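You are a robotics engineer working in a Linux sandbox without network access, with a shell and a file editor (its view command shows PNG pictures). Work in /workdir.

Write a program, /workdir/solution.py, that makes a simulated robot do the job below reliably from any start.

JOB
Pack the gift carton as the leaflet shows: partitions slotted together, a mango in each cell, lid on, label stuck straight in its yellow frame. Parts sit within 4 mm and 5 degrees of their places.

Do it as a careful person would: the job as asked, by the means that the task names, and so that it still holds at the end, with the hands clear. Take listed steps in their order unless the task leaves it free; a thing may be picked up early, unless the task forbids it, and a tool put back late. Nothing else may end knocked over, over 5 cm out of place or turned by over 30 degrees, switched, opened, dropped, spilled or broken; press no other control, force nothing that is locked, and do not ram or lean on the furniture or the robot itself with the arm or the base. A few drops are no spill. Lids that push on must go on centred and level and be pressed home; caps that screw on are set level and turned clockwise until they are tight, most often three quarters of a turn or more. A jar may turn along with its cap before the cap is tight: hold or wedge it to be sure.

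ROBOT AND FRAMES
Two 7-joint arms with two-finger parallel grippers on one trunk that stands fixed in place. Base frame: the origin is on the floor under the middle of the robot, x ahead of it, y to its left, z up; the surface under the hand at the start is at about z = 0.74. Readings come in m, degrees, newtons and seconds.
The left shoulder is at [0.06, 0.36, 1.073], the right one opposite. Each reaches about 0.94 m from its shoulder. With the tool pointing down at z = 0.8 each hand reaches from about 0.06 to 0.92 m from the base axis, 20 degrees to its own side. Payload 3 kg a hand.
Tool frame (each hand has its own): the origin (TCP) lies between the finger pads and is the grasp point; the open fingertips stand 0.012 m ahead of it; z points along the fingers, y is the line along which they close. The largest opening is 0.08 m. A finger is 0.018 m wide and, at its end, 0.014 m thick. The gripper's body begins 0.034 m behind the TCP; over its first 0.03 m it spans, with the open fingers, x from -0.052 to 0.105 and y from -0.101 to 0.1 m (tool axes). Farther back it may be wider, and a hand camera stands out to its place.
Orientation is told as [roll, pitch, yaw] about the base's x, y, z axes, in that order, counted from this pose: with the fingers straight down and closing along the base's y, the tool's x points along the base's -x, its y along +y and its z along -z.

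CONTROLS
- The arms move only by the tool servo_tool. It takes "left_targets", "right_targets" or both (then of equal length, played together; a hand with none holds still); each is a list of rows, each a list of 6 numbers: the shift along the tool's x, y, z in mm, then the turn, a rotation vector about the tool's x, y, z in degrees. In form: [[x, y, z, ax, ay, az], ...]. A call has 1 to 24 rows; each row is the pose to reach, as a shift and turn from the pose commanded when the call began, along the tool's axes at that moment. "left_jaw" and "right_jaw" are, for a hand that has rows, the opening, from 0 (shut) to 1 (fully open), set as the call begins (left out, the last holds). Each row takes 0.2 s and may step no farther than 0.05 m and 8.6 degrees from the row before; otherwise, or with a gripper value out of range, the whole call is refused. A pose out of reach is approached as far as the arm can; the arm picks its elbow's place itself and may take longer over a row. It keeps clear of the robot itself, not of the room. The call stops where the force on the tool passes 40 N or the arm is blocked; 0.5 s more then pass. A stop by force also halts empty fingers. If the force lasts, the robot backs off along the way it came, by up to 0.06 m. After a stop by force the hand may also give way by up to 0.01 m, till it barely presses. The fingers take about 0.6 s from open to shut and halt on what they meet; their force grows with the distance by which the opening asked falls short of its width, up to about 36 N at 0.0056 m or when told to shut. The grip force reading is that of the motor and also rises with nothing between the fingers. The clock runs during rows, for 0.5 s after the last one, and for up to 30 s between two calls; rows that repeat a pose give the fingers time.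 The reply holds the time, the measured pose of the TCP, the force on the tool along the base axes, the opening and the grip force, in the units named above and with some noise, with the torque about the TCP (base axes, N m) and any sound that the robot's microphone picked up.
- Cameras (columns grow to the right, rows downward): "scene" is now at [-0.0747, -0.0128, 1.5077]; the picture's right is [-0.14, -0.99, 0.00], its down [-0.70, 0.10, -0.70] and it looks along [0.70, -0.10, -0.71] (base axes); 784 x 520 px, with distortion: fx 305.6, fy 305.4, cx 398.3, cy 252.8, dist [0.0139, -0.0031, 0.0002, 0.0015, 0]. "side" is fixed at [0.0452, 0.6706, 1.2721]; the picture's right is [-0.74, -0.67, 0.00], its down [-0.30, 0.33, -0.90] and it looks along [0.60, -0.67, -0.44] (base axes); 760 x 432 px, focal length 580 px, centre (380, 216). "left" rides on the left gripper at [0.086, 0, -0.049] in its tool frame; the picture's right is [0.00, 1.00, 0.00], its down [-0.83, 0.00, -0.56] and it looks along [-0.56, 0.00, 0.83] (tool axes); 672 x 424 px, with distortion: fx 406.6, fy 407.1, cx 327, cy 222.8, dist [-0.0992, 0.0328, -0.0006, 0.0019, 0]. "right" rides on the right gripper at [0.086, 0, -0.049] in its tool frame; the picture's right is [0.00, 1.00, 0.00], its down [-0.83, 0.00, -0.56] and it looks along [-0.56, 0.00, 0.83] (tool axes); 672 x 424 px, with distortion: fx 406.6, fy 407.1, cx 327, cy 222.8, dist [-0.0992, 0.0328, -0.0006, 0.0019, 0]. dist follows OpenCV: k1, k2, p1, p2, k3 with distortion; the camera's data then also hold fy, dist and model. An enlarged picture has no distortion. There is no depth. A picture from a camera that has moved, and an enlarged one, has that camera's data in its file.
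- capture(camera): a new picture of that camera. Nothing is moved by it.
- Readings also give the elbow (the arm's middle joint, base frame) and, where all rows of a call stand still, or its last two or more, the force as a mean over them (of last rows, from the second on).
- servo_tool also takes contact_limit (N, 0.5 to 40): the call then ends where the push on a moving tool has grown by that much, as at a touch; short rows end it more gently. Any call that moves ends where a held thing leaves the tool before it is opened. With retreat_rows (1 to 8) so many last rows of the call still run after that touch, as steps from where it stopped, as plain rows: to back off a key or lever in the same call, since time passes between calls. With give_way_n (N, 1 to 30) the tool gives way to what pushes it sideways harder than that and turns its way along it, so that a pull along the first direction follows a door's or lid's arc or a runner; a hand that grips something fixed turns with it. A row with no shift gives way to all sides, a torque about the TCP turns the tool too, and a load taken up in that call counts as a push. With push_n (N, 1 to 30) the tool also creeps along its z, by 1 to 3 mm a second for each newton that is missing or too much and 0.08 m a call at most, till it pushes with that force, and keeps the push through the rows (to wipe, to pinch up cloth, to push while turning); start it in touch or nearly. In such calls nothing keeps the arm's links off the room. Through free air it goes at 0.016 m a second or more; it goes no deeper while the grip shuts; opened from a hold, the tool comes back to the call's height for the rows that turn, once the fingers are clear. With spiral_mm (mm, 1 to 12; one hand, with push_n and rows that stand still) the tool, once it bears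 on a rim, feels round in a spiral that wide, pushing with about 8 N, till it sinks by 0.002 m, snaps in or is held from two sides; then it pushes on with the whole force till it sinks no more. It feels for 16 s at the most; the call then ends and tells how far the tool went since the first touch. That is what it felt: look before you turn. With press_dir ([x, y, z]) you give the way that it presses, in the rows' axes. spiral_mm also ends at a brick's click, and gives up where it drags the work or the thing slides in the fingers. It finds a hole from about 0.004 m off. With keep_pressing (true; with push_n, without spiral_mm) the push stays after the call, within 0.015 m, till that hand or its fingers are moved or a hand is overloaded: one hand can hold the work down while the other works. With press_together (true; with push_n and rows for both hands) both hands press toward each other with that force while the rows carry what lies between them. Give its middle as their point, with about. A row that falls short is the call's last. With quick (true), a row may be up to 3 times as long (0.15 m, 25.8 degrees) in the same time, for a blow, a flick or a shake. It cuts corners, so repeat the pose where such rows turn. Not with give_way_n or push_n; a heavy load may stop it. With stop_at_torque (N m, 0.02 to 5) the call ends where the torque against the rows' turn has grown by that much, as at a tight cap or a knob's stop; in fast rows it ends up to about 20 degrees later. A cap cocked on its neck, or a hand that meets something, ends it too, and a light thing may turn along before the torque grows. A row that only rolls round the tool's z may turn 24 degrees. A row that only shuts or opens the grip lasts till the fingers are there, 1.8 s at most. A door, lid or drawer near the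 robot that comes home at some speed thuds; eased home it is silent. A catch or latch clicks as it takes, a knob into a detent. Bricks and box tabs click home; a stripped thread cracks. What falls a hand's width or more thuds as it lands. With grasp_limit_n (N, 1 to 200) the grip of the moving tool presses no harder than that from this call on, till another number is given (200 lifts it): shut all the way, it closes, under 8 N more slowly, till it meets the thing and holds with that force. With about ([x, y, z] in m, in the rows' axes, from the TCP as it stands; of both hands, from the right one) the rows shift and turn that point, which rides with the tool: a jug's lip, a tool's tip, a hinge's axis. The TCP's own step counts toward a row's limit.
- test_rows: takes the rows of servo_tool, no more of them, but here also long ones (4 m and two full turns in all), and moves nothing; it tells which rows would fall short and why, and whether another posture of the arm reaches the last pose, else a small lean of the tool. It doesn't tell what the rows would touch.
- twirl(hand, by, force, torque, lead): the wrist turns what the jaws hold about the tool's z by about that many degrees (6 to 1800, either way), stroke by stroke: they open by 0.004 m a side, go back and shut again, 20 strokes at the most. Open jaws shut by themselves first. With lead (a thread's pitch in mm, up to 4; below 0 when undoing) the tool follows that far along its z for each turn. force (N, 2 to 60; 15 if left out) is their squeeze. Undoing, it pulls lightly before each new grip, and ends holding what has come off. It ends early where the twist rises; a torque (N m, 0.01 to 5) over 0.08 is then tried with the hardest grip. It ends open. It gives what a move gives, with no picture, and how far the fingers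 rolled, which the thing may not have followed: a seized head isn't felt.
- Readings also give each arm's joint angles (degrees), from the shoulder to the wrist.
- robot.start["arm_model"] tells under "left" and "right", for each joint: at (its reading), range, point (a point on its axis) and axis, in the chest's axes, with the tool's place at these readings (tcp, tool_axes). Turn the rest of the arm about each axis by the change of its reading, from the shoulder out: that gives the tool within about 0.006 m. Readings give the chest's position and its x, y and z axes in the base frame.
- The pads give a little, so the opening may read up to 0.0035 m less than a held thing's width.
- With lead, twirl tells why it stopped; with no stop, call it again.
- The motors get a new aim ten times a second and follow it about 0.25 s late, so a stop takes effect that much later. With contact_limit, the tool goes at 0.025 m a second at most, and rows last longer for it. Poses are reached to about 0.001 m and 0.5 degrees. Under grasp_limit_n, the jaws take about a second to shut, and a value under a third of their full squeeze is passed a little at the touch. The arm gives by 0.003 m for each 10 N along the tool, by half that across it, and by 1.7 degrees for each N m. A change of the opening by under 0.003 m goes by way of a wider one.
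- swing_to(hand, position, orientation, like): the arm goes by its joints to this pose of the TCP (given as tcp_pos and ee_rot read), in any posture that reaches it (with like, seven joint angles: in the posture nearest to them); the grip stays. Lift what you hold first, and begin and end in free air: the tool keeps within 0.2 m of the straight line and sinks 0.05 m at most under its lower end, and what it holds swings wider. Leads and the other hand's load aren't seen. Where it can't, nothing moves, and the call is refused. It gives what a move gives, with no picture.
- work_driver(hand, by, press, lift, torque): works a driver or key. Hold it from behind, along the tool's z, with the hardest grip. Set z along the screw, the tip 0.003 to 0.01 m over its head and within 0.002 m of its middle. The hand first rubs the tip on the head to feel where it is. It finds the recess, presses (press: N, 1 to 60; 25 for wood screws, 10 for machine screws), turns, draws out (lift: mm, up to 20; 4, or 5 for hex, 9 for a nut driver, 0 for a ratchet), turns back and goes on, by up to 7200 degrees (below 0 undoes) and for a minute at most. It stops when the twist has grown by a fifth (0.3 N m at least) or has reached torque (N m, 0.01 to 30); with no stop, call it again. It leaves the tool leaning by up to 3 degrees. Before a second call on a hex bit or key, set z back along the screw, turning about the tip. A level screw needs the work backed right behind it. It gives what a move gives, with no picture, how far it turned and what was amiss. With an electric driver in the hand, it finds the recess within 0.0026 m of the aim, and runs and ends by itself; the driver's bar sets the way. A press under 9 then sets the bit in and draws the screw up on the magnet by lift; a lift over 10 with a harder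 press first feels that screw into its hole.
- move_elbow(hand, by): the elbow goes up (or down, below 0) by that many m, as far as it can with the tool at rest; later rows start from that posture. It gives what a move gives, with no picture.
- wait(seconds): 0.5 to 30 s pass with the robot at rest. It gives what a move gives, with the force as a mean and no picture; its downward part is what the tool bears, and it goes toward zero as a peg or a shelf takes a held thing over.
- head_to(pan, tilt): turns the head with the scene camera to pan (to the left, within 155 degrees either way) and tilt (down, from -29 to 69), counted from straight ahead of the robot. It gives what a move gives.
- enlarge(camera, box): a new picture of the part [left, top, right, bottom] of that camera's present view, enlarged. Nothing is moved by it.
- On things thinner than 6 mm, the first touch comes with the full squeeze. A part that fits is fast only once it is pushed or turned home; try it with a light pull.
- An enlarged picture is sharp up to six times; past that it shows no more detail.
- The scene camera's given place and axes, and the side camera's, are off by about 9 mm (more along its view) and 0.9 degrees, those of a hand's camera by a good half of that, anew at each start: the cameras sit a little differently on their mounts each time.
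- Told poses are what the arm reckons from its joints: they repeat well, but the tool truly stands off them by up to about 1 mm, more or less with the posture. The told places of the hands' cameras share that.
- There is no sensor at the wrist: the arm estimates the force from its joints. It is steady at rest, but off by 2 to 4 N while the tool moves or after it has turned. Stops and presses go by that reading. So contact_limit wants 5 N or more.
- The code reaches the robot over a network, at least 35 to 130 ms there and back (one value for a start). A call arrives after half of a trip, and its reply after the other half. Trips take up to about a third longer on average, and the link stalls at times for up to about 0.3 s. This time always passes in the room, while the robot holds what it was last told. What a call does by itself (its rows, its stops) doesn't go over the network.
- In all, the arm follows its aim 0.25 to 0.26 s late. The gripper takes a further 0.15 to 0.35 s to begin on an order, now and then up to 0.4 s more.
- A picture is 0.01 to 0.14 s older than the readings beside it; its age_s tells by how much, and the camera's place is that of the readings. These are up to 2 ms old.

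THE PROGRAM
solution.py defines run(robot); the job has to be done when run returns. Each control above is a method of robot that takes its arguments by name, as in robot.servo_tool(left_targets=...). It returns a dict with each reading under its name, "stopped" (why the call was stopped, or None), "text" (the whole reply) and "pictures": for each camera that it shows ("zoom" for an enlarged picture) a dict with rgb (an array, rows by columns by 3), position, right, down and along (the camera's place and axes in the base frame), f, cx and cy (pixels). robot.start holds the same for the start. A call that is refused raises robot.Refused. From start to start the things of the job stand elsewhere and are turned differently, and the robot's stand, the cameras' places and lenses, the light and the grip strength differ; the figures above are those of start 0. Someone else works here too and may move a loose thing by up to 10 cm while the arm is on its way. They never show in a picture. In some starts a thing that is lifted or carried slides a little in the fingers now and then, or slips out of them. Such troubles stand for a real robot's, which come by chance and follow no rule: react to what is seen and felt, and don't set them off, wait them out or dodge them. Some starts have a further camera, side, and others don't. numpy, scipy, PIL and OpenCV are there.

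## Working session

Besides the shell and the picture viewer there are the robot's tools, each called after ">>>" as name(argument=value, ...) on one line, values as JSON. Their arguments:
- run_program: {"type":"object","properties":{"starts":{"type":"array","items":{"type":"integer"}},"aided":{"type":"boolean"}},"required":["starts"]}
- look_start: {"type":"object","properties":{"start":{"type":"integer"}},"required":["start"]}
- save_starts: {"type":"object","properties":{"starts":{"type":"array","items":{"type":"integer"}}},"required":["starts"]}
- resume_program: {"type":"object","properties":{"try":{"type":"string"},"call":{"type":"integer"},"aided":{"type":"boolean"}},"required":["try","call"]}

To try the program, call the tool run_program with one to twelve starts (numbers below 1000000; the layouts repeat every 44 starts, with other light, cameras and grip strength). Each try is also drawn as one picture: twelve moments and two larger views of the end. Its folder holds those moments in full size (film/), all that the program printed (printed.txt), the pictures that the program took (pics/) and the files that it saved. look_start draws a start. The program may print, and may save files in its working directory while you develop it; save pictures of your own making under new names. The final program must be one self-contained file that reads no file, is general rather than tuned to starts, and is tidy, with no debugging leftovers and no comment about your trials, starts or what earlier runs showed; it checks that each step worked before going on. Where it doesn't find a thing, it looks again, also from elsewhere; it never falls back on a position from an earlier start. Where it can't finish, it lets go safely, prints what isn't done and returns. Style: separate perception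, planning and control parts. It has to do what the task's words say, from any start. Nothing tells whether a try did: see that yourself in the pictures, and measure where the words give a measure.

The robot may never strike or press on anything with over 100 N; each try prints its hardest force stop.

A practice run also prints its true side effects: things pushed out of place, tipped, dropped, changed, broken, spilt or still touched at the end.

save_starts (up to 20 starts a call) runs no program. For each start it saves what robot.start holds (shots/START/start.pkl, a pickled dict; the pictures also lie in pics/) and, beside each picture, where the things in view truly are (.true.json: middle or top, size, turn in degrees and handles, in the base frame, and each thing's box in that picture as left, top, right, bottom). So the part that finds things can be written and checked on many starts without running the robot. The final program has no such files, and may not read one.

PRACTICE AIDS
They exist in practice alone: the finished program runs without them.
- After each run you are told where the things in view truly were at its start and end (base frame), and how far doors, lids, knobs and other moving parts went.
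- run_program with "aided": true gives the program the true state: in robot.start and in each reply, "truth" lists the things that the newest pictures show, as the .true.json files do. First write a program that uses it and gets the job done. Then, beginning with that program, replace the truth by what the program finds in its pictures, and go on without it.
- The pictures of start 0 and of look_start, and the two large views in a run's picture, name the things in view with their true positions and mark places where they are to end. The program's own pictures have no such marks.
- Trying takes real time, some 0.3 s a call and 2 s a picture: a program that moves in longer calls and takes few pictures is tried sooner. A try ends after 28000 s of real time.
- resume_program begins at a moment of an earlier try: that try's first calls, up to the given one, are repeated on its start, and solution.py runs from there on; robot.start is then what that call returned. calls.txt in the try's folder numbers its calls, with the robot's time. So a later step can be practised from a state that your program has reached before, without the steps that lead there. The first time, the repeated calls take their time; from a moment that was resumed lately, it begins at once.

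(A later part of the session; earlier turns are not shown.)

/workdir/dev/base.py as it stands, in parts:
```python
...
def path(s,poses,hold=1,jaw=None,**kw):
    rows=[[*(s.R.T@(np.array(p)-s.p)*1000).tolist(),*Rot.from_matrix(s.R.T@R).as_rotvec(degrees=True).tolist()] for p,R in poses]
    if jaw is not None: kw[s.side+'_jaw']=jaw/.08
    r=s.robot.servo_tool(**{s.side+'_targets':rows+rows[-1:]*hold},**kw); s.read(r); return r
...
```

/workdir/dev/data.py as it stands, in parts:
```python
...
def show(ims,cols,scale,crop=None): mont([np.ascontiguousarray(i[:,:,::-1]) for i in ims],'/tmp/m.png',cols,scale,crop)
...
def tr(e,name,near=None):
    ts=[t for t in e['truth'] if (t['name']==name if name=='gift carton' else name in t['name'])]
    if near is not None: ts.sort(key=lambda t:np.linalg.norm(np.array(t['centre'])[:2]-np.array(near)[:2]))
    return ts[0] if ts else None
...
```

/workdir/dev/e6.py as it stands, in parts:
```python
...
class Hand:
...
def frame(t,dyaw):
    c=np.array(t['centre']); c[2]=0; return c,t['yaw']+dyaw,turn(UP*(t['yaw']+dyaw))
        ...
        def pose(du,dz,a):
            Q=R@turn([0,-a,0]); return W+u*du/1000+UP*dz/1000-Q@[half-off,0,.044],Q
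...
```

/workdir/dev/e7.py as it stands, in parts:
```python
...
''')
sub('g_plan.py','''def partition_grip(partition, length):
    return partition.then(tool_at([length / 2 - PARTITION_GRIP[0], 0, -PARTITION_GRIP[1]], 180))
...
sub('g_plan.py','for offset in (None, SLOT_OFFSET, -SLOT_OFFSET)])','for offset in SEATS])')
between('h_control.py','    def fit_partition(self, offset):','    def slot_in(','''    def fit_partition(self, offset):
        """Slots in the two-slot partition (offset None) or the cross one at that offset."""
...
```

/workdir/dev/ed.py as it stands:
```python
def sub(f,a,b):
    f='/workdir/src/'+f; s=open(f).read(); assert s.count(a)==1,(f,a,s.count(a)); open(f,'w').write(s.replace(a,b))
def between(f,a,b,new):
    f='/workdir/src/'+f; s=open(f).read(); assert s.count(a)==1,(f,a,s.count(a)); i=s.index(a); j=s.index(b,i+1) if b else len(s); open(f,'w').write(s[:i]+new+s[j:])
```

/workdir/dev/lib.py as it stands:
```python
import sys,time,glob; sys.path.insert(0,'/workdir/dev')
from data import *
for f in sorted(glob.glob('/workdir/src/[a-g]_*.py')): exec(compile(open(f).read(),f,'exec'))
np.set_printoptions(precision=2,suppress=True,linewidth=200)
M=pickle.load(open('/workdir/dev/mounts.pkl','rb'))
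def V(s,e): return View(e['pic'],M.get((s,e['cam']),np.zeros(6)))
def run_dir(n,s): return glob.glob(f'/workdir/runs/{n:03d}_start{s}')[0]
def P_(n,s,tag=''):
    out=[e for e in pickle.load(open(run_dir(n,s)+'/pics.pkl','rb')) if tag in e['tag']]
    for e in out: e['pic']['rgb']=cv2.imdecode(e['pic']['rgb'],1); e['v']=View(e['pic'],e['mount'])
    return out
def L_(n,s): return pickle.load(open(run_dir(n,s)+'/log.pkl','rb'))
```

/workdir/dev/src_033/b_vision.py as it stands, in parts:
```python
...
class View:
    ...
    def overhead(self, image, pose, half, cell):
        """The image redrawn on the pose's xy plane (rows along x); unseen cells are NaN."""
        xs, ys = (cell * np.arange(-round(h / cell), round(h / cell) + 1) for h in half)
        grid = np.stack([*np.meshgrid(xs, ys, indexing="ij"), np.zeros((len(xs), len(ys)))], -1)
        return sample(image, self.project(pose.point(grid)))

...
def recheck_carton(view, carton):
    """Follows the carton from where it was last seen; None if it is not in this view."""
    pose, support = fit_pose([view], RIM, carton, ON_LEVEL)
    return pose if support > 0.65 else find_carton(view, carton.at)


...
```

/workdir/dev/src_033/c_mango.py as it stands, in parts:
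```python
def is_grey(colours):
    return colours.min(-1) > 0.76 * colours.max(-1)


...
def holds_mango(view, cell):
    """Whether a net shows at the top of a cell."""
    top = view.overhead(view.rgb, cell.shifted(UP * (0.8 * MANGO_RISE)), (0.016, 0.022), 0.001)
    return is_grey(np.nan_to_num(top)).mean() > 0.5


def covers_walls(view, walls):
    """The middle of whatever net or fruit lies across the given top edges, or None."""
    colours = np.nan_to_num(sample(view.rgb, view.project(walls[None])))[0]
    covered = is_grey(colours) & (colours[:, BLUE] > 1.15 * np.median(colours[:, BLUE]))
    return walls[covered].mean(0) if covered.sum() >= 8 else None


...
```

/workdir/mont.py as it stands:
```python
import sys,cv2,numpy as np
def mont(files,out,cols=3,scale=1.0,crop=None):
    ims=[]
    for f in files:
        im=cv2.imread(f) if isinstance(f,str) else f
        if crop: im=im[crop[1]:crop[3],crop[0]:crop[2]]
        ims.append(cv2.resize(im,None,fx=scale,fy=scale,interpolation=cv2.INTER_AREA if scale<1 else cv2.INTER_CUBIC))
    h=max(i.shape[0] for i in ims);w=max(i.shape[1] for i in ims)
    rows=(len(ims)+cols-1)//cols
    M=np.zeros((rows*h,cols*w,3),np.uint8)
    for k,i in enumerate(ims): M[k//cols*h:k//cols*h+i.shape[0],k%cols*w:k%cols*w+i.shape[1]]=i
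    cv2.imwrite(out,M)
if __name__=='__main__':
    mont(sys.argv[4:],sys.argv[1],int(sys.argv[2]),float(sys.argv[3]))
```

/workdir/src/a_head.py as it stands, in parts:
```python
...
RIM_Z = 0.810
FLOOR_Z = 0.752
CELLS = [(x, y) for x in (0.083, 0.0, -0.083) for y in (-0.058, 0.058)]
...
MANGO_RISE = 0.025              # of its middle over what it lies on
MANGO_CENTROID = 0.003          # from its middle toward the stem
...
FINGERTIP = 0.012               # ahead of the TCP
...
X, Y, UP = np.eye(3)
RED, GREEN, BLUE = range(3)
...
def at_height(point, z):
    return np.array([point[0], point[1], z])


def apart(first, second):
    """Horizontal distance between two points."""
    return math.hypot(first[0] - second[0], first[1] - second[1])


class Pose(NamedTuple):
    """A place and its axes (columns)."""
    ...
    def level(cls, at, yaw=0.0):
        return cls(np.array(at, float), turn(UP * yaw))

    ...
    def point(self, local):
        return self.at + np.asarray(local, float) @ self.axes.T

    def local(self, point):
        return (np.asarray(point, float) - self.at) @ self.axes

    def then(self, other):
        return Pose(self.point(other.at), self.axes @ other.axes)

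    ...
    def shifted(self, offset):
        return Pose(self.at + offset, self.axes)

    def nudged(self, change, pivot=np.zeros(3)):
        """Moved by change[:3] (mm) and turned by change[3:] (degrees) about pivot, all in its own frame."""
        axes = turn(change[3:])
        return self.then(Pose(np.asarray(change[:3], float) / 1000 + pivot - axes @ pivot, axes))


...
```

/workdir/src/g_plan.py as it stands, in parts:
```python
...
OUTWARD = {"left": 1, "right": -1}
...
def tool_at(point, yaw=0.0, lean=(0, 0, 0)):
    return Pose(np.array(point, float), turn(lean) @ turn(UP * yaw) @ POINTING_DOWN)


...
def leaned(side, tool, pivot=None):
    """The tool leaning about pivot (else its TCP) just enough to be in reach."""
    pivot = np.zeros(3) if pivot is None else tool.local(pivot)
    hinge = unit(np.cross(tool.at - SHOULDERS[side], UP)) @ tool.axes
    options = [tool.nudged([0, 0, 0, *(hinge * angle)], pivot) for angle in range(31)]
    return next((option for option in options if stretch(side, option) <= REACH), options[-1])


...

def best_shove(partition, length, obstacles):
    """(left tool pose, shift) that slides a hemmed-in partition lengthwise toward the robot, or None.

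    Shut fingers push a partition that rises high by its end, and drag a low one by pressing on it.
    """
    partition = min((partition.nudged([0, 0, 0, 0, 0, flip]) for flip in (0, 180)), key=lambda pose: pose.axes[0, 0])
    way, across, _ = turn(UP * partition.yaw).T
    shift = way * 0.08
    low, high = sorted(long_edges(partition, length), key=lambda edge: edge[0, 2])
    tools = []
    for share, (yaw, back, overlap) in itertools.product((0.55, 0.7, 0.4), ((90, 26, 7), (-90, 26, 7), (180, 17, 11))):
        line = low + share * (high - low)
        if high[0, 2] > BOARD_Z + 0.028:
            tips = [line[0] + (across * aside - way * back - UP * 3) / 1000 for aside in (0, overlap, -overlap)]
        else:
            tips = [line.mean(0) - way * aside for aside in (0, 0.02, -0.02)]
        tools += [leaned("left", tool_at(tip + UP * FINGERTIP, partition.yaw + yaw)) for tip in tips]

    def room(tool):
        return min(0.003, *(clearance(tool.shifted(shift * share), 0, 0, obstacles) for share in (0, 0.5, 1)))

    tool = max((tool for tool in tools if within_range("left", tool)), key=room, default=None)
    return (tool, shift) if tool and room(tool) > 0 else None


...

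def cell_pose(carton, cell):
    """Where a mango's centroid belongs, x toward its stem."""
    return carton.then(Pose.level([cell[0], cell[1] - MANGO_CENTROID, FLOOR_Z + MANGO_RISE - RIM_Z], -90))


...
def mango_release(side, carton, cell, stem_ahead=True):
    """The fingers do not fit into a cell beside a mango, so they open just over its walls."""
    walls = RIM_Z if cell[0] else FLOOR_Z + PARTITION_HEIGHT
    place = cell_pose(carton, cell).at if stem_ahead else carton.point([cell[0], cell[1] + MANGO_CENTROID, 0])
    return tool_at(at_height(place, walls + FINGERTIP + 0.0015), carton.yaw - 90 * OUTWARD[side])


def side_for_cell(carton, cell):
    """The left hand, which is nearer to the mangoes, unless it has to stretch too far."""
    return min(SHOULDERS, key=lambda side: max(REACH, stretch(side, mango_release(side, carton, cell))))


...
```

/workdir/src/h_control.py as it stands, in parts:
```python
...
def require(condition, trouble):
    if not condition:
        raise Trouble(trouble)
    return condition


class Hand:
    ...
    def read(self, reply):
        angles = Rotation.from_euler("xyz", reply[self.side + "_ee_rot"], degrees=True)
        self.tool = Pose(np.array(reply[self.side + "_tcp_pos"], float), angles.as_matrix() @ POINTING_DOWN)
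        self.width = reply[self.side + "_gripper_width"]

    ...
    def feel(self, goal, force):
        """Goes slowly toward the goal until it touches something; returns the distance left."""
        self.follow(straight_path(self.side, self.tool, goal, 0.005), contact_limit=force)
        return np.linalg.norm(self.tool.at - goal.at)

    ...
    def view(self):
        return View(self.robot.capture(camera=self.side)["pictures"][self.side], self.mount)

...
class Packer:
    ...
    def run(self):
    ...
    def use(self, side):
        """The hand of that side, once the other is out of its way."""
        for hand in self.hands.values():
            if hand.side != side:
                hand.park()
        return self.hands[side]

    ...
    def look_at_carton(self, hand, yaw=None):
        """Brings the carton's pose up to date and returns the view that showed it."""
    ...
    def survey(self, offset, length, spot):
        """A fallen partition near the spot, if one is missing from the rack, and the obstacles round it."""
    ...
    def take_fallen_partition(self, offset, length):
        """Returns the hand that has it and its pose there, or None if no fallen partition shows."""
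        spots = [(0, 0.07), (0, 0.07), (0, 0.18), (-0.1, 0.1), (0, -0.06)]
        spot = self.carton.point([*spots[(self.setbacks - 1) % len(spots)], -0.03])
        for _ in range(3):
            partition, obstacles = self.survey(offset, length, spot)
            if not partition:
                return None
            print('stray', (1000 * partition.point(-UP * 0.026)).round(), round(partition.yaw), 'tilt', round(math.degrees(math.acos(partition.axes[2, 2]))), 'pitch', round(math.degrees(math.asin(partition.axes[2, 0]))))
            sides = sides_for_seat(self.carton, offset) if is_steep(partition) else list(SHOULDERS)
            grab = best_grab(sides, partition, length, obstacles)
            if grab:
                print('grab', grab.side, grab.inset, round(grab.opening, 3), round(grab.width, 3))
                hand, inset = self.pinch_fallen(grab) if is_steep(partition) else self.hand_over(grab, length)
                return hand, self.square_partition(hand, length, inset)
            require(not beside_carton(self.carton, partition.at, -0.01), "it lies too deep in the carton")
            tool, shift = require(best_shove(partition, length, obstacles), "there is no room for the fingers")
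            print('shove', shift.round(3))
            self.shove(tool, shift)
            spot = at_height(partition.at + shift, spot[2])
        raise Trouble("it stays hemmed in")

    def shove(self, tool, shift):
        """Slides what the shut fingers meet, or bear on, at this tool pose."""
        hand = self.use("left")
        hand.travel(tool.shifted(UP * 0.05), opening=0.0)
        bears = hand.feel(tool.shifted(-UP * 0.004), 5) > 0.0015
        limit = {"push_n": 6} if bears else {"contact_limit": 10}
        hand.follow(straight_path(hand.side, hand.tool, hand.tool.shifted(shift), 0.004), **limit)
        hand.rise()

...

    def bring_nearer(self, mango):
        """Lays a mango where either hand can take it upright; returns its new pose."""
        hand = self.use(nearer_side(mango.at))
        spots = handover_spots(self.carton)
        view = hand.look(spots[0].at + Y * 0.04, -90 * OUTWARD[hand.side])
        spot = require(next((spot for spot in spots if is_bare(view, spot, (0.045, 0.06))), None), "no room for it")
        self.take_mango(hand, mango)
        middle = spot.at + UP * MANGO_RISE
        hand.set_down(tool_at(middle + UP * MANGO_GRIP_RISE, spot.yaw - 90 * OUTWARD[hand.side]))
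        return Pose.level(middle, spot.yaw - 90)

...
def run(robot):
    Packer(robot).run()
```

View /tmp/m.png

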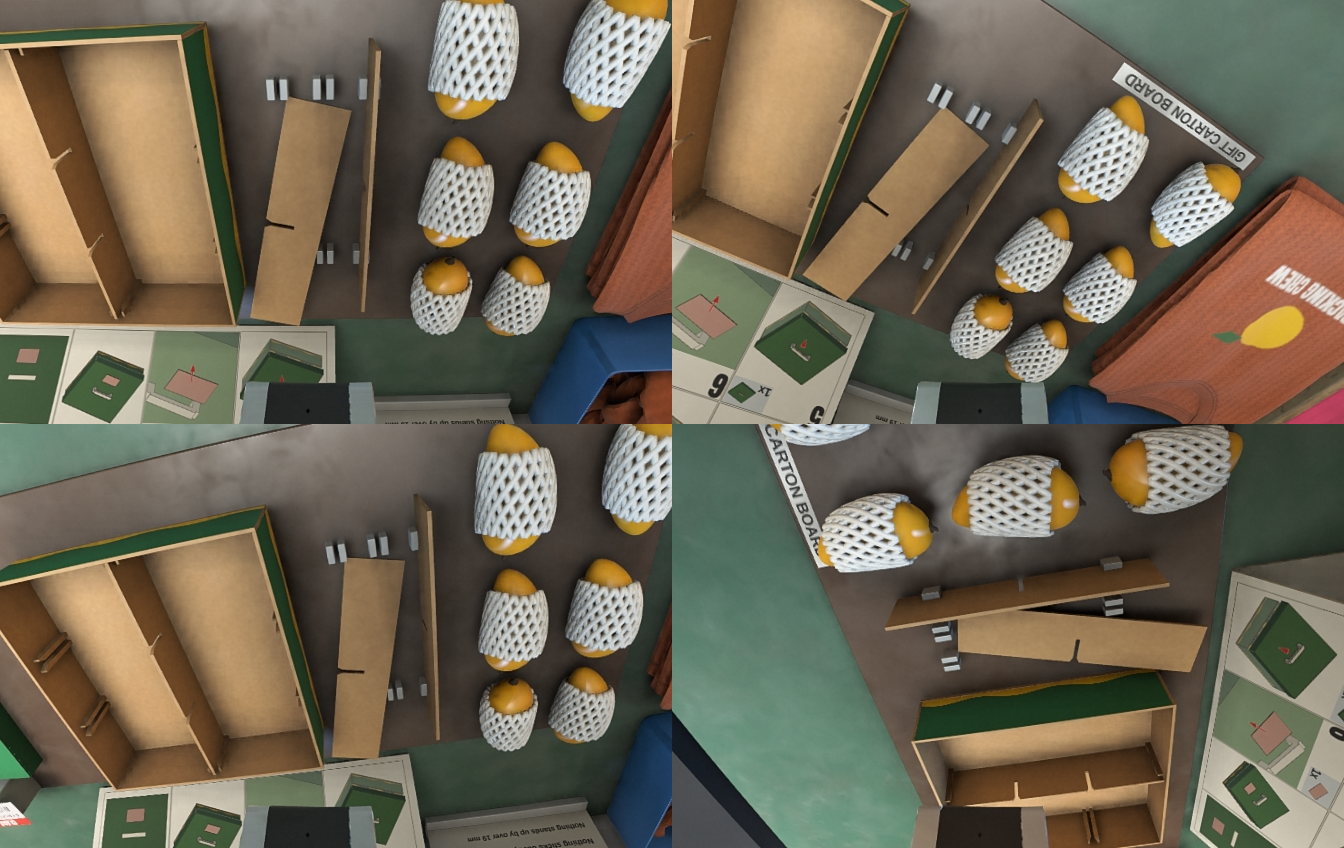

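```bash
cd /workdir/dev; cat > /tmp/e.py <<'E'
import sys; sys.path.insert(0,'/workdir/dev')
from ed import *
sub('g_plan.py','''def best_shove(partition, length, obstacles):
    """(left tool pose, shift) that slides a hemmed-in partition lengthwise toward the robot, or None.
''','''def best_shove(partition, length, obstacles, homeward):
    """(left tool pose, shift) that slides a hemmed-in partition lengthwise, toward the robot or away; or None.
''')
sub('g_plan.py','''    partition = min((partition.nudged([0, 0, 0, 0, 0, flip]) for flip in (0, 180)), key=lambda pose: pose.axes[0, 0])
''','''    if (partition.axes[0, 0] > 0) == homeward:
        partition = partition.nudged([0, 0, 0, 0, 0, 180])
''')
sub('g_plan.py','''    shift = way * 0.08
''','''    shift = way * (0.08 if homeward else 0.05)
''')
sub('h_control.py','''        for _ in range(3):
            partition, obstacles = self.survey(offset, length, spot)
''','''        homeward, last = True, None
        for _ in range(5):
            partition, obstacles = self.survey(offset, length, spot)
''')
sub('h_control.py','''            tool, shift = require(best_shove(partition, length, obstacles), "there is no room for the fingers")
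''','''            if last and apart(partition.at, last.at) < 0.008:
                homeward = not homeward
            tool, shift = require(best_shove(partition, length, obstacles, homeward), "there is no room for the fingers")
''')
sub('h_control.py','''            spot = at_height(partition.at + shift, spot[2])
''','''            spot, last = at_height(partition.at + shift / 2, spot[2]), partition
''')
E
python /tmp/e.py; cat t15.py; ls ../runs | grep -E '^03[0-3]'; python t15.py 33 $(ls ../runs | grep ^033 | sed 's/033_start//' | grep -v 44 | paste -sd,)
```

```text
from lib import *
def releases(n,s):
    L=L_(n,s); out=[]
    for i,(tag,r) in enumerate(L):
        if tag.endswith('pack_mango/release'):
            side=min(('left','right'),key=lambda k:r[k+'_tcp_pos'][2]); pre=L[i-1][1]; p=np.array(pre[side+'_tcp_pos'])
            def m(r,p):
                ts=[t for t in r['truth'] if 'mango' in t['name']]
                return min(ts,key=lambda t:np.linalg.norm(np.array(t['centre'])[:2]-p[:2]))
            a=m(pre,p); b=m(r,p); c=[m(x,p) for _,x in L[i+1:i+8] if x.get('truth') and any('mango' in t['name'] for t in x['truth'])][-1]
            k=[t for t in pre['truth'] if 'two-slot' in t['name']]
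            k=np.array(k[0]['centre']) if k else None
            out.append((i,side,p,pre,a,b,c,k))
    return out
if __name__=='__main__':
  for s in map(int,sys.argv[2].split(',')):
    for i,side,p,pre,a,b,c,k in releases(int(sys.argv[1]),s):
        cell=min(CELLS,key=lambda q:np.linalg.norm(k[:2]+q-p[:2])); o=np.r_[k[:2]+cell,0.777]
        f=lambda t:f"{((np.array(t['centre'])-o)*1000).round().astype(int)} {t['yaw']:.0f} t{t['tilt']}"
        print(s,i,side[0],cell,((p-o)*1000).round().astype(int),pre[side+'_ee_rot'][:2],pre[side+'_gripper_width'],'|',f(a),'|',f(b),'|',f(c))
  print(a)
030_start24
030_start27
030_start30
030_start33
030_start34
030_start35
030_start36
030_start37
031_start24
031_start26
031_start27
031_start29
031_start30
031_start34
031_start35
031_start36
032_start27
032_start29
032_start30
032_start34
032_start35
032_start36
033_start24
033_start26
033_start27
033_start29
033_start30
033_start44
033_start45
033_start46
033_start47
033_start48
24 133 r (0.083, -0.058) [ 0 -3 48] [-2.0, -0.9] 0.0532 | [ 0 -2 39] -90 t18 | [ 2 -1  0] -91 t14 | [ 1 -1  0] -91 t16
24 154 l (0.083, 0.058) [-1 -4 46] [-0.1, -0.3] 0.0532 | [-2 -2 37] -90 t16 | [-2 -2  0] -90 t16 | [-2 -2  0] -90 t16
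24 172 l (0.0, -0.058) [ 0 -4 40] [0.1, 0.0] 0.0518 | [ 0  1 32] -91 t7 | [ 0  1 -1] -91 t7 | [ 0  1 -1] -91 t7
24 190 l (0.0, 0.058) [ 1 -4 41] [-0.4, 0.0] 0.0535 | [ 2  2 32] -93 t15 | [1 1 0] -93 t16 | [1 1 0] -93 t16
24 208 l (-0.083, -0.058) [ 0 -5 46] [-0.3, 0.3] 0.0535 | [ 0  0 38] -93 t15 | [0 0 0] -93 t16 | [0 0 0] -93 t16
24 227 l (-0.083, 0.058) [ 0 -5 47] [0.0, -0.2] 0.0535 | [ 0  0 38] -93 t16 | [1 0 0] -93 t16 | [1 0 0] -93 t16
26 128 r (0.083, -0.058) [ 0 -2 46] [-0.4, 0.4] 0.0538 | [ 0 -1 38] -90 t16 | [ 1 -1  0] -90 t16 | [ 1 -1  0] -90 t16
26 168 r (0.083, 0.058) [ 0 -2 49] [-4.6, -2.6] 0.0536 | [ 0 -1 41] -90 t20 | [11  5 -1] -91 t7 | [11  5 -1] -91 t7
26 207 r (0.0, -0.058) [ 1 -2 41] [0.3, 0.0] 0.0522 | [ 1 -1 32] -90 t7 | [ 7 -4  0] -89 t16 | [ 7 -4  0] -89 t16
26 226 l (0.0, 0.058) [ 2 -1 41] [-0.1, -0.1] 0.054 | [ 2  3 31] -92 t16 | [4 2 0] -92 t14 | [3 2 0] -92 t16
26 244 l (-0.083, -0.058) [ 0 -2 46] [-0.2, 0.2] 0.054 | [ 1  1 38] -93 t15 | [1 1 0] -92 t16 | [1 1 0] -92 t16
26 263 l (-0.083, 0.058) [ 0 -2 47] [0.0, 0.2] 0.054 | [ 1  2 38] -92 t16 | [1 1 0] -92 t16 | [1 1 0] -92 t16
27 126 r (0.083, -0.058) [ 0 -5 46] [0.1, 0.4] 0.0531 | [-1 -4 37] -90 t17 | [ 7 -2 -1] -88 t7 | [ 7 -2 -1] -88 t7
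27 152 l (0.083, 0.058) [ 0 -2 46] [0.0, 0.0] 0.0541 | [ 1  2 38] -95 t15 | [0 2 0] -95 t16 | [0 2 0] -95 t16
27 170 l (0.0, -0.058) [ 0 -2 40] [-0.1, 0.0] 0.0534 | [ 0  2 32] -92 t16 | [0 2 0] -92 t16 | [0 2 0] -92 t16
27 188 l (0.0, 0.058) [ 1 -2 40] [0.0, 0.1] 0.0522 | [ 1  2 32] -91 t7 | [ 0  2 -1] -91 t7 | [ 0  2 -1] -91 t7
27 206 l (-0.083, -0.058) [ 1 -2 46] [-0.1, -0.2] 0.0538 | [ 1  2 37] -93 t16 | [1 2 0] -93 t16 | [1 2 0] -93 t16
27 225 l (-0.083, 0.058) [ 1 -2 46] [0.0, 0.0] 0.0541 | [ 1  1 38] -93 t16 | [1 1 0] -93 t16 | [1 1 0] -93 t16
29 128 r (0.083, -0.058) [ 0 -3 48] [-2.7, -1.3] 0.0538 | [ 0 -1 40] -89 t19 | [ 9  2 -1] -88 t7 | [ 9  2 -1] -88 t7
29 149 l (0.083, 0.058) [ 1 -3 47] [0.0, 0.0] 0.0538 | [ 1  0 38] -90 t16 | [1 0 0] -90 t16 | [1 0 0] -90 t16
29 167 l (0.0, -0.058) [ 0 -3 40] [-0.3, 0.0] 0.0525 | [ 1  3 31] -90 t7 | [ 1  3 -1] -90 t7 | [ 1  3 -1] -90 t7
29 185 l (0.0, 0.058) [ 0 -3 40] [0.0, 0.2] 0.0541 | [ 0  1 32] -91 t15 | [0 1 0] -91 t16 | [0 1 0] -91 t16
29 203 l (-0.083, -0.058) [ 2 -5 46] [-0.1, 0.0] 0.0541 | [ 2  0 38] -92 t16 | [ 2 -1  0] -92 t16 | [ 2 -1  0] -92 t16
29 222 l (-0.083, 0.058) [-1 -4 47] [0.1, 0.1] 0.0541 | [ 0  0 38] -92 t16 | [0 0 0] -92 t16 | [0 0 0] -92 t16
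30 116 r (0.083, -0.058) [ 0 -4 46] [0.3, 0.0] 0.0533 | [ 0 -3 38] -90 t15 | [ 0 -3  0] -90 t16 | [ 0 -3  0] -90 t16
30 156 r (0.083, 0.058) [ 0 -4 46] [0.0, 0.2] 0.0536 | [ 0 -1 38] -90 t15 | [ 0 -1  0] -90 t16 | [ 0 -1  0] -90 t16
30 195 r (0.0, -0.058) [ 0 -5 40] [0.1, -0.4] 0.0522 | [ 0 -3 32] -90 t7 | [ 0 -2 -1] -90 t7 | [ 0 -2 -1] -90 t7
30 214 l (0.0, 0.058) [ 0 -5 41] [0.2, -0.1] 0.0536 | [ 1  0 33] -93 t16 | [1 0 0] -93 t16 | [1 0 0] -93 t16
30 232 l (-0.083, -0.058) [ 0 -3 47] [-0.4, 0.1] 0.0536 | [ 0  1 38] -94 t15 | [0 1 0] -94 t16 | [0 1 0] -94 t16
30 268 l (-0.083, 0.058) [ 0 -3 47] [0.0, 0.1] 0.0536 | [ 1  3 39] -93 t16 | [ 8  5 -1] -92 t7 | [ 8  5 -1] -92 t7
45 117 r (0.083, -0.058) [-1 -1 47] [-0.1, 0.0] 0.0527 | [-1 -2 38] -89 t16 | [-1 -3  0] -89 t16 | [-1 -3  0] -89 t16
45 143 l (0.083, 0.058) [ 0 -3 46] [0.0, -0.1] 0.0534 | [ 1  1 38] -94 t16 | [ 8  3 -1] -93 t7 | [ 8  3 -1] -93 t7
45 161 l (0.0, -0.058) [-1 -2 40] [0.3, -0.2] 0.0537 | [-1  3 32] -93 t16 | [-1  2  0] -93 t16 | [-1  2  0] -93 t16
45 179 l (0.0, 0.058) [ 1 -3 40] [0.1, 0.0] 0.052 | [ 1  2 31] -91 t7 | [ 1  2 -1] -91 t7 | [ 1  2 -1] -91 t7
45 197 l (-0.083, -0.058) [ 0 -2 46] [0.0, -0.1] 0.0534 | [ 1  3 38] -94 t16 | [1 2 0] -94 t16 | [1 2 0] -94 t16
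45 216 l (-0.083, 0.058) [ 1 -2 46] [-0.1, -0.1] 0.0537 | [ 1  2 38] -94 t16 | [1 2 0] -93 t16 | [1 2 0] -93 t16
46 126 r (0.083, -0.058) [-1 -2 46] [0.0, 0.2] 0.0533 | [-1 -3 37] -88 t15 | [-1 -3  0] -88 t16 | [-1 -3  0] -88 t16
46 147 l (0.083, 0.058) [-2 -3 46] [-0.2, 0.0] 0.054 | [-1  3 38] -93 t16 | [-1  2  0] -93 t16 | [-1  2  0] -93 t16
46 165 l (0.0, -0.058) [-1 -4 41] [0.2, -0.1] 0.054 | [ 0  1 32] -93 t16 | [0 0 0] -93 t16 | [0 0 0] -93 t16
46 183 l (0.0, 0.058) [-1 -4 41] [0.0, -0.2] 0.0518 | [-1  2 32] -90 t7 | [-1  2 -1] -90 t7 | [-1  2 -1] -90 t7
46 201 l (-0.083, -0.058) [ 1 -4 46] [0.0, 0.0] 0.054 | [ 2  0 38] -93 t15 | [2 0 0] -93 t16 | [2 0 0] -93 t16
46 220 l (-0.083, 0.058) [ 0 -4 46] [-0.3, 0.1] 0.0538 | [ 1  0 38] -94 t15 | [0 0 0] -94 t16 | [0 0 0] -94 t16
47 117 r (0.083, -0.058) [ 0 -1 46] [0.1, 0.3] 0.053 | [ 0 -2 37] -88 t17 | [ 7  1 -1] -87 t7 | [ 7  1 -1] -87 t7
47 157 r (0.0, -0.058) [ 0 -4 41] [0.4, 0.0] 0.0538 | [ 0 -1 33] -90 t16 | [ 0 -1  0] -90 t16 | [ 0 -1  0] -90 t16
47 181 l (0.083, 0.058) [ 0 -2 46] [-0.3, 0.2] 0.0536 | [ 1  3 37] -93 t15 | [0 3 0] -93 t16 | [0 3 0] -93 t16
47 199 l (0.0, 0.058) [ 0 -2 41] [0.1, -0.1] 0.0536 | [ 0  2 32] -93 t16 | [11  2  0] -91 t11 | [ 7  4 -1] -92 t7
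47 218 l (-0.083, -0.058) [ 0 -4 46] [-0.2, 0.1] 0.0536 | [ 1  0 38] -92 t16 | [1 0 0] -92 t16 | [1 0 0] -92 t16
47 246 l (-0.083, 0.058) [ 0  3 46] [0.2, 0.0] 0.0528 | [ 0  2 33] 87 t10 | [11  3  0] 86 t16 | [10  3  0] 86 t16
48 117 r (0.083, -0.058) [-1 -3 46] [0.1, -0.1] 0.0522 | [-1 -6 37] -89 t18 | [-1 -7  0] -91 t16 | [-1 -7  0] -91 t16
48 143 l (0.083, 0.058) [-1 -3 47] [-0.2, -0.4] 0.0536 | [ 0  2 38] -94 t15 | [0 2 0] -94 t16 | [0 2 0] -94 t16
48 161 l (0.0, -0.058) [ 1 -3 40] [0.0, 0.3] 0.0536 | [ 1  2 32] -94 t15 | [1 2 0] -94 t16 | [1 2 0] -94 t16
48 179 l (0.0, 0.058) [ 0 -4 41] [0.2, -0.4] 0.0522 | [ 0  2 31] -91 t7 | [ 0  2 -1] -91 t7 | [ 0  2 -1] -91 t7
48 197 l (-0.083, -0.058) [ 0 -3 46] [-0.1, 0.0] 0.0536 | [ 0  1 37] -93 t17 | [ 1 -2  0] -94 t14 | [ 0 -2  0] -94 t16
48 216 l (-0.083, 0.058) [-1 -3 47] [-0.2, 0.2] 0.0536 | [ 0  1 39] -93 t16 | [0 0 0] -93 t16 | [0 0 0] -93 t16
{'name': 'gift mango', 'centre': [0.56, 0.001, 0.816], 'size': [0.098, 0.055, 0.052], 'yaw': -93.0, 'tilt': 16, 'foot_top_z': [0.783, 0.849]}
```

View /workdir/start0/pics/000_scene.png

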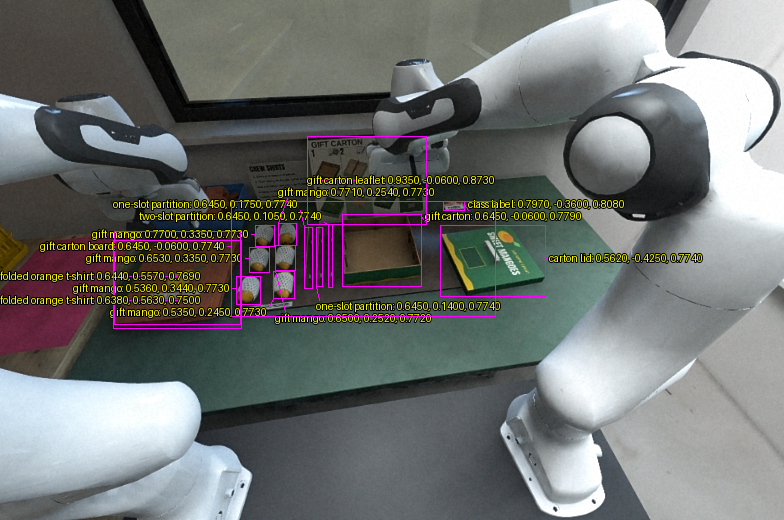

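```bash
cd /workdir/dev; cat > /tmp/a.py <<'E'
import sys; sys.path.insert(0,'/workdir/dev')
from lib import *
ims=[]
for s in (26,48,47,30):
    P=P_(33,s,'pack_mangoes/look_at_carton')
    ims.append(P[-1]['pic']['rgb'])
show(ims,2,1)
E
python /tmp/a.py; cat data.py | head -40
```

```text
import pickle,glob,cv2,numpy as np,sys
sys.path.insert(0,'/workdir')
from mont import mont
def pics(d,tag=None):
    out=[]
    for e in pickle.load(open(d+'/pics.pkl','rb')):
        if tag is None or e['tag'] in tag.split(','):
            e['pic']['rgb']=cv2.imdecode(e['pic']['rgb'],1); out.append(e)
    return out
RUNS={int(d.split('start')[1]):d for d in sorted(glob.glob('/workdir/runs/02[01]_*'))}
def show(ims,cols,scale,crop=None): mont([np.ascontiguousarray(i[:,:,::-1]) for i in ims],'/tmp/m.png',cols,scale,crop)
np.set_printoptions(precision=2,suppress=True,linewidth=200)
def tr(e,name,near=None):
    ts=[t for t in e['truth'] if (t['name']==name if name=='gift carton' else name in t['name'])]
    if near is not None: ts.sort(key=lambda t:np.linalg.norm(np.array(t['centre'])[:2]-np.array(near)[:2]))
    return ts[0] if ts else None
def draw(v,pts,col=(255,0,255),im=None):
    im=v.rgb.astype(np.uint8).copy() if im is None else im
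    for u in v.project(pts): cv2.circle(im,(int(u[0]*16),int(u[1]*16)),12,col,-1,cv2.LINE_AA,4)
    return im
```

View /tmp/m.png

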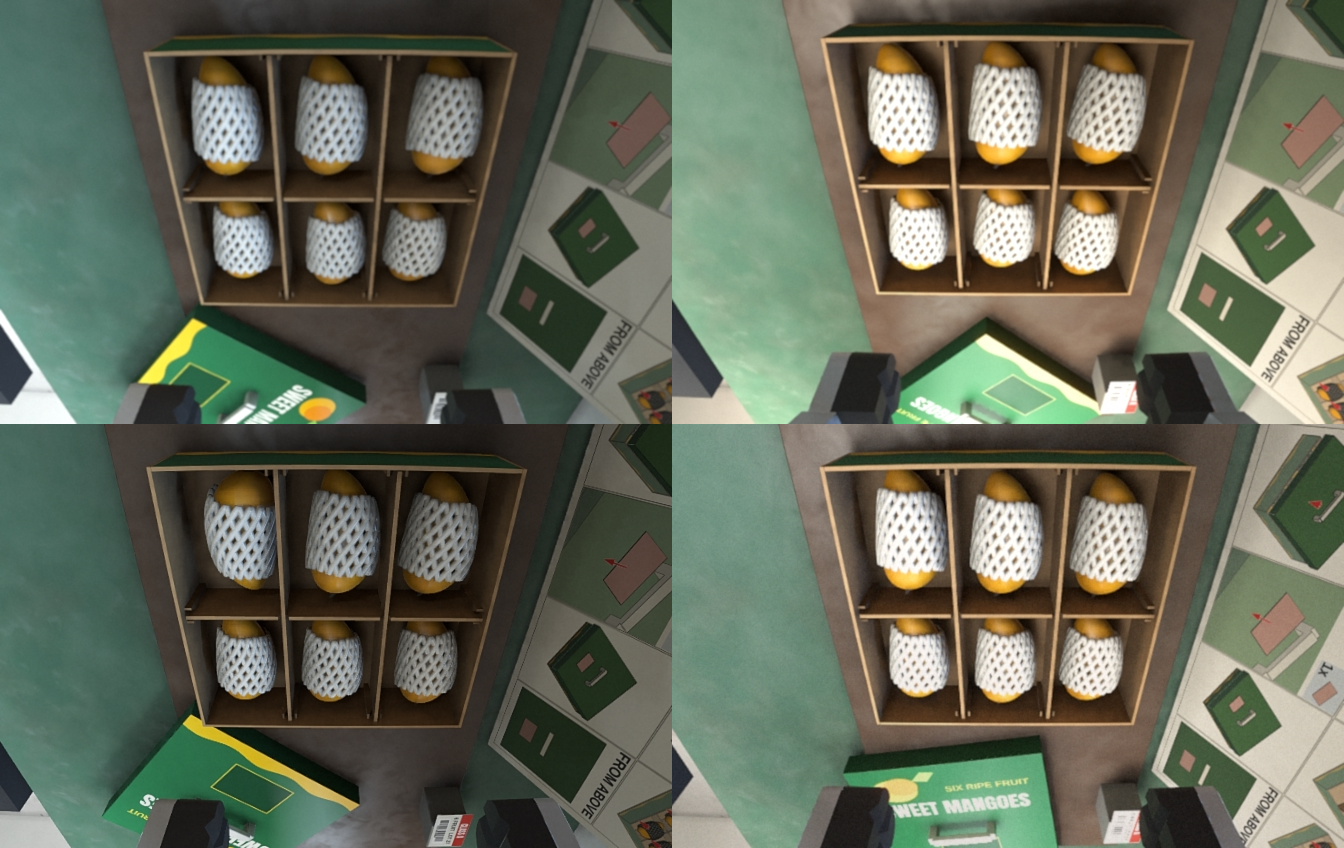

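```bash
cd /workdir/dev; cat > t17.py <<'E'
from lib import *
def net_offset(view, cell, rise):
    step=0.001; half=(0.04,0.052)
    top=np.nan_to_num(view.overhead(view.rgb, cell.shifted(UP*rise), half, step))
    net=ndimage.binary_opening(ndimage.binary_closing(np.pad(is_grey(top)&(top[...,BLUE]>0.45*np.percentile(top[...,BLUE],90)),8),iterations=4),iterations=5)[8:-8,8:-8]
    return np.array(ndimage.center_of_mass(net))*step-half, net.sum()
rows=[]
for s in (24,26,27,29,30,45,46,47,48):
    for e in P_(33,s,'pack_mangoes/look_at_carton')[-3:]:
        c=recheck_carton(e['v'],Pose(*e['carton']))
        for cell in CELLS:
            p=c.point([*cell,FLOOR_Z+MANGO_RISE-RIM_Z]); t=tr(e,'mango',p)
            if apart(t['centre'],p)>0.03: continue
            pose=Pose(p,c.axes); true=pose.local(t['centre'])[:2]
            rows.append((s,e['cam']=='left',*cell,t['yaw'],t['tilt'],*(true*1000),*[v for rise in (0.0,0.008,0.016) for v in (net_offset(e['v'],pose,rise)[0]-true)*1000],net_offset(e['v'],pose,0.008)[1]))
R=np.array(rows)
for cam in (1,0):
  for cell in CELLS:
    k=(R[:,2]==cell[0])&(R[:,3]==cell[1])&(R[:,1]==cam)&(R[:,4]<0)
    if k.any(): print(cam,cell,k.sum(),R[k,8:].mean(0).round(1),R[k,10:12].std(0).round(1))
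print(R[np.abs(R[:,6:8]).max(1)>4][:,[0,1,2,3,4,5,6,7,10,11]].round(1))
E
python t17.py
```

```text
1 (0.083, -0.058) 27 [   1.2  -10.6   -1.    -4.7   -3.2    1.3 3540.5] [0.8 1.2]
1 (0.083, 0.058) 27 [   1.4   -5.    -0.8   -2.2   -3.     0.7 3264.8] [0.8 1. ]
1 (0.0, -0.058) 27 [  -0.6  -11.    -0.6   -5.1   -0.6    0.9 3452.9] [0.7 0.7]
1 (0.0, 0.058) 27 [  -0.8   -4.8   -0.8   -2.    -0.8    0.9 3197.9] [0.6 0.9]
1 (-0.083, -0.058) 18 [  -2.7  -12.    -0.5   -6.1    1.6   -0.1 3358.6] [0.4 0.5]
1 (-0.083, 0.058) 8 [  -2.8   -5.9   -0.6   -3.     1.5   -0.2 3139.4] [0.3 1. ]
[[ 26.    1.    0.1   0.1 -91.    7.   10.9   4.3  -2.4  -0.9]
 [ 26.    1.    0.   -0.1 -89.   16.    7.3  -4.9  -1.4  -4.7]
 [ 26.    1.    0.1   0.1 -91.    7.   10.9   4.4  -2.5  -0.8]
 [ 26.    1.    0.   -0.1 -89.   16.    7.3  -4.9  -1.7  -5.1]
 [ 26.    1.    0.1   0.1 -91.    7.   10.9   4.4  -2.2  -0.9]
 [ 26.    1.    0.   -0.1 -89.   16.    7.2  -4.8  -1.7  -5.1]
 [ 27.    1.    0.1  -0.1 -88.    7.    6.8  -2.6  -1.1  -3.6]
 [ 27.    1.    0.1  -0.1 -88.    7.    6.7  -2.3  -1.   -3.8]
 [ 27.    1.    0.1  -0.1 -88.    7.    6.7  -2.4  -1.1  -3.6]
 [ 29.    1.    0.1  -0.1 -88.    7.    8.4   1.8  -1.9  -3.3]
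 [ 29.    1.    0.1  -0.1 -88.    7.    8.6   2.   -2.1  -3.3]
 [ 29.    1.    0.1  -0.1 -88.    7.    8.7   2.   -2.3  -3.4]
 [ 30.    1.   -0.1   0.1 -92.    7.    7.4   4.9  -0.9  -0.6]
 [ 45.    1.    0.1   0.1 -93.    7.    7.7   3.2  -1.5  -0.2]
 [ 45.    1.    0.1   0.1 -93.    7.    7.6   3.4  -1.5  -0.2]
 [ 45.    1.    0.1   0.1 -93.    7.    7.8   3.1  -1.7   0.1]
 [ 47.    1.    0.1  -0.1 -87.    7.    6.6   0.5  -1.4  -4.1]
 [ 47.    1.    0.    0.1 -92.    7.    7.5   4.1  -1.9  -2.1]
 [ 47.    1.    0.1  -0.1 -87.    7.    6.4  -0.4  -1.3  -3. ]
 [ 47.    1.    0.    0.1 -92.    7.    7.4   3.2  -1.9  -1. ]
 [ 47.    1.    0.1  -0.1 -87.    7.    6.6  -0.5  -1.4  -2.9]
 [ 47.    1.    0.    0.1 -92.    7.    7.5   3.1  -1.8  -1. ]
 [ 47.    1.   -0.1   0.1  86.   16.   10.5   2.7  -1.5  -3.7]
 [ 48.    1.    0.1  -0.1 -91.   16.   -0.9  -6.7  -1.4  -5.2]
 [ 48.    1.    0.1  -0.1 -91.   16.   -0.8  -7.2  -1.4  -4.9]
 [ 48.    1.    0.1  -0.1 -91.   16.   -1.1  -7.4  -1.1  -4.7]]
```

```bash
cd /workdir/dev; cat > /tmp/e.py <<'E'
import sys; sys.path.insert(0,'/workdir/dev')
from ed import *
sub('c_mango.py','''def covers_walls(''','''def off_centre(view, cell):
    """How far the net of the mango in a cell lies from the cell's middle, in the cell's frame."""
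    step, half = 0.001, np.array([0.04, 0.052])
    top = np.nan_to_num(view.overhead(view.rgb, cell.shifted(UP * MANGO_RISE / 2), half, step))
    white = np.pad(is_grey(top) & (top[..., BLUE] > 0.45 * np.percentile(top[..., BLUE], 90)), 8)
    net = ndimage.binary_opening(ndimage.binary_closing(white, iterations=4), iterations=5)[8:-8, 8:-8]
    return np.append(np.argwhere(net).mean(0) * step - half, 0) if net.any() else np.zeros(3)


def covers_walls(''')
sub('g_plan.py','''def cell_pose(carton, cell):
    """Where a mango's centroid belongs, x toward its stem."""
    return carton.then(Pose.level([cell[0], cell[1] - MANGO_CENTROID, FLOOR_Z + MANGO_RISE - RIM_Z], -90))
''','''def cell_pose(carton, cell):
    """Where a mango's middle belongs."""
    return carton.then(Pose.level([*cell, FLOOR_Z + MANGO_RISE - RIM_Z]))
''')
sub('g_plan.py','''    place = cell_pose(carton, cell).at if stem_ahead else carton.point([cell[0], cell[1] + MANGO_CENTROID, 0])
''','''    place = cell_pose(carton, cell).point(Y * (-MANGO_CENTROID if stem_ahead else MANGO_CENTROID))
''')
sub('c_mango.py','(0.016, 0.022), 0.001)','(0.022, 0.016), 0.001)')
sub('g_plan.py','''def side_for_cell(''','''def mango_roll(side, carton, cell, offset):
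    """(tool pose, shift): shut fingers on top of a mango go twice as far as it is to roll."""
    place, shift = cell_pose(carton, cell), -offset * [2, 1, 0]
    top = place.point(offset * [1.5, 1, 0] + UP * (MANGO_RISE + FINGERTIP))
    return leaned(side, tool_at(top, carton.yaw - 90 * OUTWARD[side])), place.axes @ shift


def side_for_cell(''')
sub('h_control.py','''    def bring_nearer(self''','''    def centre_mangoes(self):
        """Rolls back the mangoes that have rolled aside in their cells."""
        for _ in range(3):
            view = self.look_at_carton(self.use("left"))
            offsets = {cell: off_centre(view, cell_pose(self.carton, cell)) for cell in CELLS}
            astray = {cell: offset for cell, offset in offsets.items() if np.linalg.norm(offset) > 0.004}
            if not astray:
                return
            for cell, offset in astray.items():
                hand = self.use(side_for_cell(self.carton, cell))
                self.shove(hand, *mango_roll(hand.side, self.carton, cell, offset), 0.002)

    def bring_nearer(self''')
sub('h_control.py','''    def shove(self, tool, shift):
        """Slides what the shut fingers meet, or bear on, at this tool pose."""
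        hand = self.use("left")
        hand.travel''','''    def shove(self, hand, tool, shift, step):
        """Slides what the shut fingers meet, or bear on, at this tool pose."""
        hand.travel''')
sub('h_control.py','hand.tool.shifted(shift), 0.004), **limit)','hand.tool.shifted(shift), step), **limit)')
sub('h_control.py','self.shove(tool, shift)','self.shove(self.use("left"), tool, shift, 0.004)')
sub('h_control.py','bears = hand.feel(tool.shifted(-UP * 0.004), 5) > 0.0015','bears = hand.feel(tool.shifted(-UP * 0.006), 5) > 0.0015')
E
python /tmp/e.py
cat > mkres.py <<'E'
# python mkres.py RUN starts tag body.py -> dev build that restores state by the tool pose at resume
from lib import *
import subprocess
n=int(sys.argv[1]); st=[]
for s in map(int,sys.argv[2].split(',')):
    P=P_(n,s); e=[e for e in P if sys.argv[3] in e['tag']][-1]
    m={c:[x['mount'] for x in P if x['cam']==c and x['call']<=e['call']][-1].tolist() for c in ('left','right')}
    st.append(dict(t=L_(n,s)[e['call']][1].get('t') or L_(n,s)[e['call']-1][1]['t'],m=m,c=[e['carton'][0].tolist(),e['carton'][1].tolist()]))
    print(s,e['call'],open(run_dir(n,s)+'/calls.txt').read().splitlines()[e['call']-2:e['call']+1])
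open('/tmp/x.py','w').write(open('/workdir/dev/x_drop.py').read()+f'''
_ST={st!r}
def _restore(packer):
    s=min(_ST,key=lambda s:abs(s['t']-packer.robot.start['t']))
    for k,h in packer.hands.items(): h.mount=np.array(s['m'][k])
    packer.carton=Pose(*map(np.array,s['c']))
'''+open(sys.argv[4]).read())
subprocess.run('/workdir/build.sh dev /tmp/x.py',shell=True)
E
cat > x_roll.py <<'E'
def _main(packer):
    _restore(packer); packer.centre_mangoes(); packer.look_at_carton(packer.use('left'))
E
python mkres.py 33 26,47,48 pack_mangoes/look_at_carton x_roll.py
```

```text
1896 solution.py
26 266 ['265 424.7 s servo_tool', '266 424.8 s capture', '267 428.5 s servo_tool']
47 249 ['248 372.5 s servo_tool', '249 372.6 s capture', '250 376.5 s servo_tool']
48 219 ['218 328.1 s servo_tool', '219 328.2 s capture', '220 331.7 s servo_tool']
```

>>> resume_program(try="033_start26", call=266, aided=true)

```text
start 26: the program ran to its end; ended at 463 s after 20 calls; force stops 0; side effects: none; picture: runs/036_start26/film.png
truly, at the start (base frame, m): two-slot partition middle [0.695, 0.105, 0.774], turned 0.0 degrees; one-slot partition middle [0.695, 0.14, 0.774], turned 0.0 degrees; one-slot partition middle [0.695, 0.175, 0.774], turned 0.0 degrees; gift mango middle [0.585, 0.245, 0.773], turned 2.0 degrees; gift mango middle [0.586, 0.344, 0.773], turned 175.0 degrees; gift mango middle [0.7, 0.252, 0.772], turned -4.0 degrees; gift mango middle [0.703, 0.335, 0.773], turned 1.0 degrees; gift mango middle [0.821, 0.254, 0.773], turned -178.0 degrees; gift mango middle [0.82, 0.335, 0.773], turned -4.0 degrees; carton lid middle [0.568, -0.407, 0.774], turned -128.0 degrees; class label middle [0.847, -0.36, 0.808], turned -90.0 degrees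; gift carton middle [0.695, -0.06, 0.779], turned -90.0 degrees; gift carton board middle [0.695, -0.06, 0.774], turned -90.0 degrees; folded orange t-shirt middle [0.694, 0.557, 0.769], turned -89.0 degrees; folded orange t-shirt middle [0.688, 0.563, 0.75], turned -91.0 degrees; gift carton leaflet middle [0.992, -0.047, 0.873], turned -92.0 degrees
truly, at the end (base frame, m): two-slot partition middle [0.695, -0.057, 0.778], turned 0.0 degrees; one-slot partition middle [0.736, -0.058, 0.778], turned -90.0 degrees; one-slot partition middle [0.653, -0.058, 0.778], turned -90.0 degrees; gift mango middle [0.778, -0.116, 0.777], turned -90.0 degrees; gift mango middle [0.782, 0.004, 0.777], turned -91.0 degrees; gift mango middle [0.695, -0.116, 0.776], turned -88.0 degrees; gift mango middle [0.697, 0.003, 0.777], turned -92.0 degrees; gift mango middle [0.612, 0.002, 0.777], turned -92.0 degrees; gift mango middle [0.612, -0.114, 0.777], turned -92.0 degrees; carton lid middle [0.568, -0.407, 0.774], turned -128.0 degrees; class label middle [0.847, -0.36, 0.808], turned -90.0 degrees; gift carton middle [0.694, -0.057, 0.779], turned -90.0 degrees; gift carton board middle [0.695, -0.06, 0.774], turned -90.0 degrees; gift carton leaflet middle [0.992, -0.047, 0.873], turned -92.0 degrees
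```

>>> resume_program(try="033_start48", call=219, aided=true)

```text
start 48: the program ran to its end; ended at 421 s after 45 calls; force stops 0; side effects: none; picture: runs/037_start48/film.png
truly, at the start (base frame, m): two-slot partition middle [0.645, 0.105, 0.774], turned 0.0 degrees; one-slot partition middle [0.645, 0.14, 0.774], turned 0.0 degrees; one-slot partition middle [0.645, 0.175, 0.774], turned 0.0 degrees; gift mango middle [0.535, 0.245, 0.773], turned 2.0 degrees; gift mango middle [0.536, 0.344, 0.773], turned 175.0 degrees; gift mango middle [0.65, 0.252, 0.772], turned -4.0 degrees; gift mango middle [0.653, 0.335, 0.773], turned 1.0 degrees; gift mango middle [0.771, 0.255, 0.773], turned -178.0 degrees; gift mango middle [0.77, 0.336, 0.773], turned -4.0 degrees; carton lid middle [0.622, -0.453, 0.774], turned 136.0 degrees; class label middle [0.797, -0.36, 0.808], turned -90.0 degrees; gift carton middle [0.645, -0.06, 0.779], turned -90.0 degrees; gift carton board middle [0.645, -0.06, 0.774], turned -90.0 degrees
truly, at the end (base frame, m): two-slot partition middle [0.643, -0.057, 0.778], turned 0.0 degrees; one-slot partition middle [0.684, -0.058, 0.778], turned -90.0 degrees; one-slot partition middle [0.601, -0.057, 0.778], turned -90.0 degrees; gift mango middle [0.727, -0.118, 0.777], turned -92.0 degrees; gift mango middle [0.726, 0.002, 0.777], turned -94.0 degrees; gift mango middle [0.643, 0.003, 0.776], turned -91.0 degrees; gift mango middle [0.644, -0.113, 0.777], turned -94.0 degrees; gift mango middle [0.56, 0.001, 0.777], turned -93.0 degrees; gift mango middle [0.56, -0.115, 0.777], turned -93.0 degrees; carton lid middle [0.622, -0.453, 0.774], turned 136.0 degrees; class label middle [0.797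, -0.36, 0.808], turned -90.0 degrees; gift carton middle [0.643, -0.057, 0.779], turned -90.0 degrees; gift carton board middle [0.645, -0.06, 0.774], turned -90.0 degrees; gift carton leaflet middle [0.947, -0.056, 0.873], turned -90.0 degrees
```

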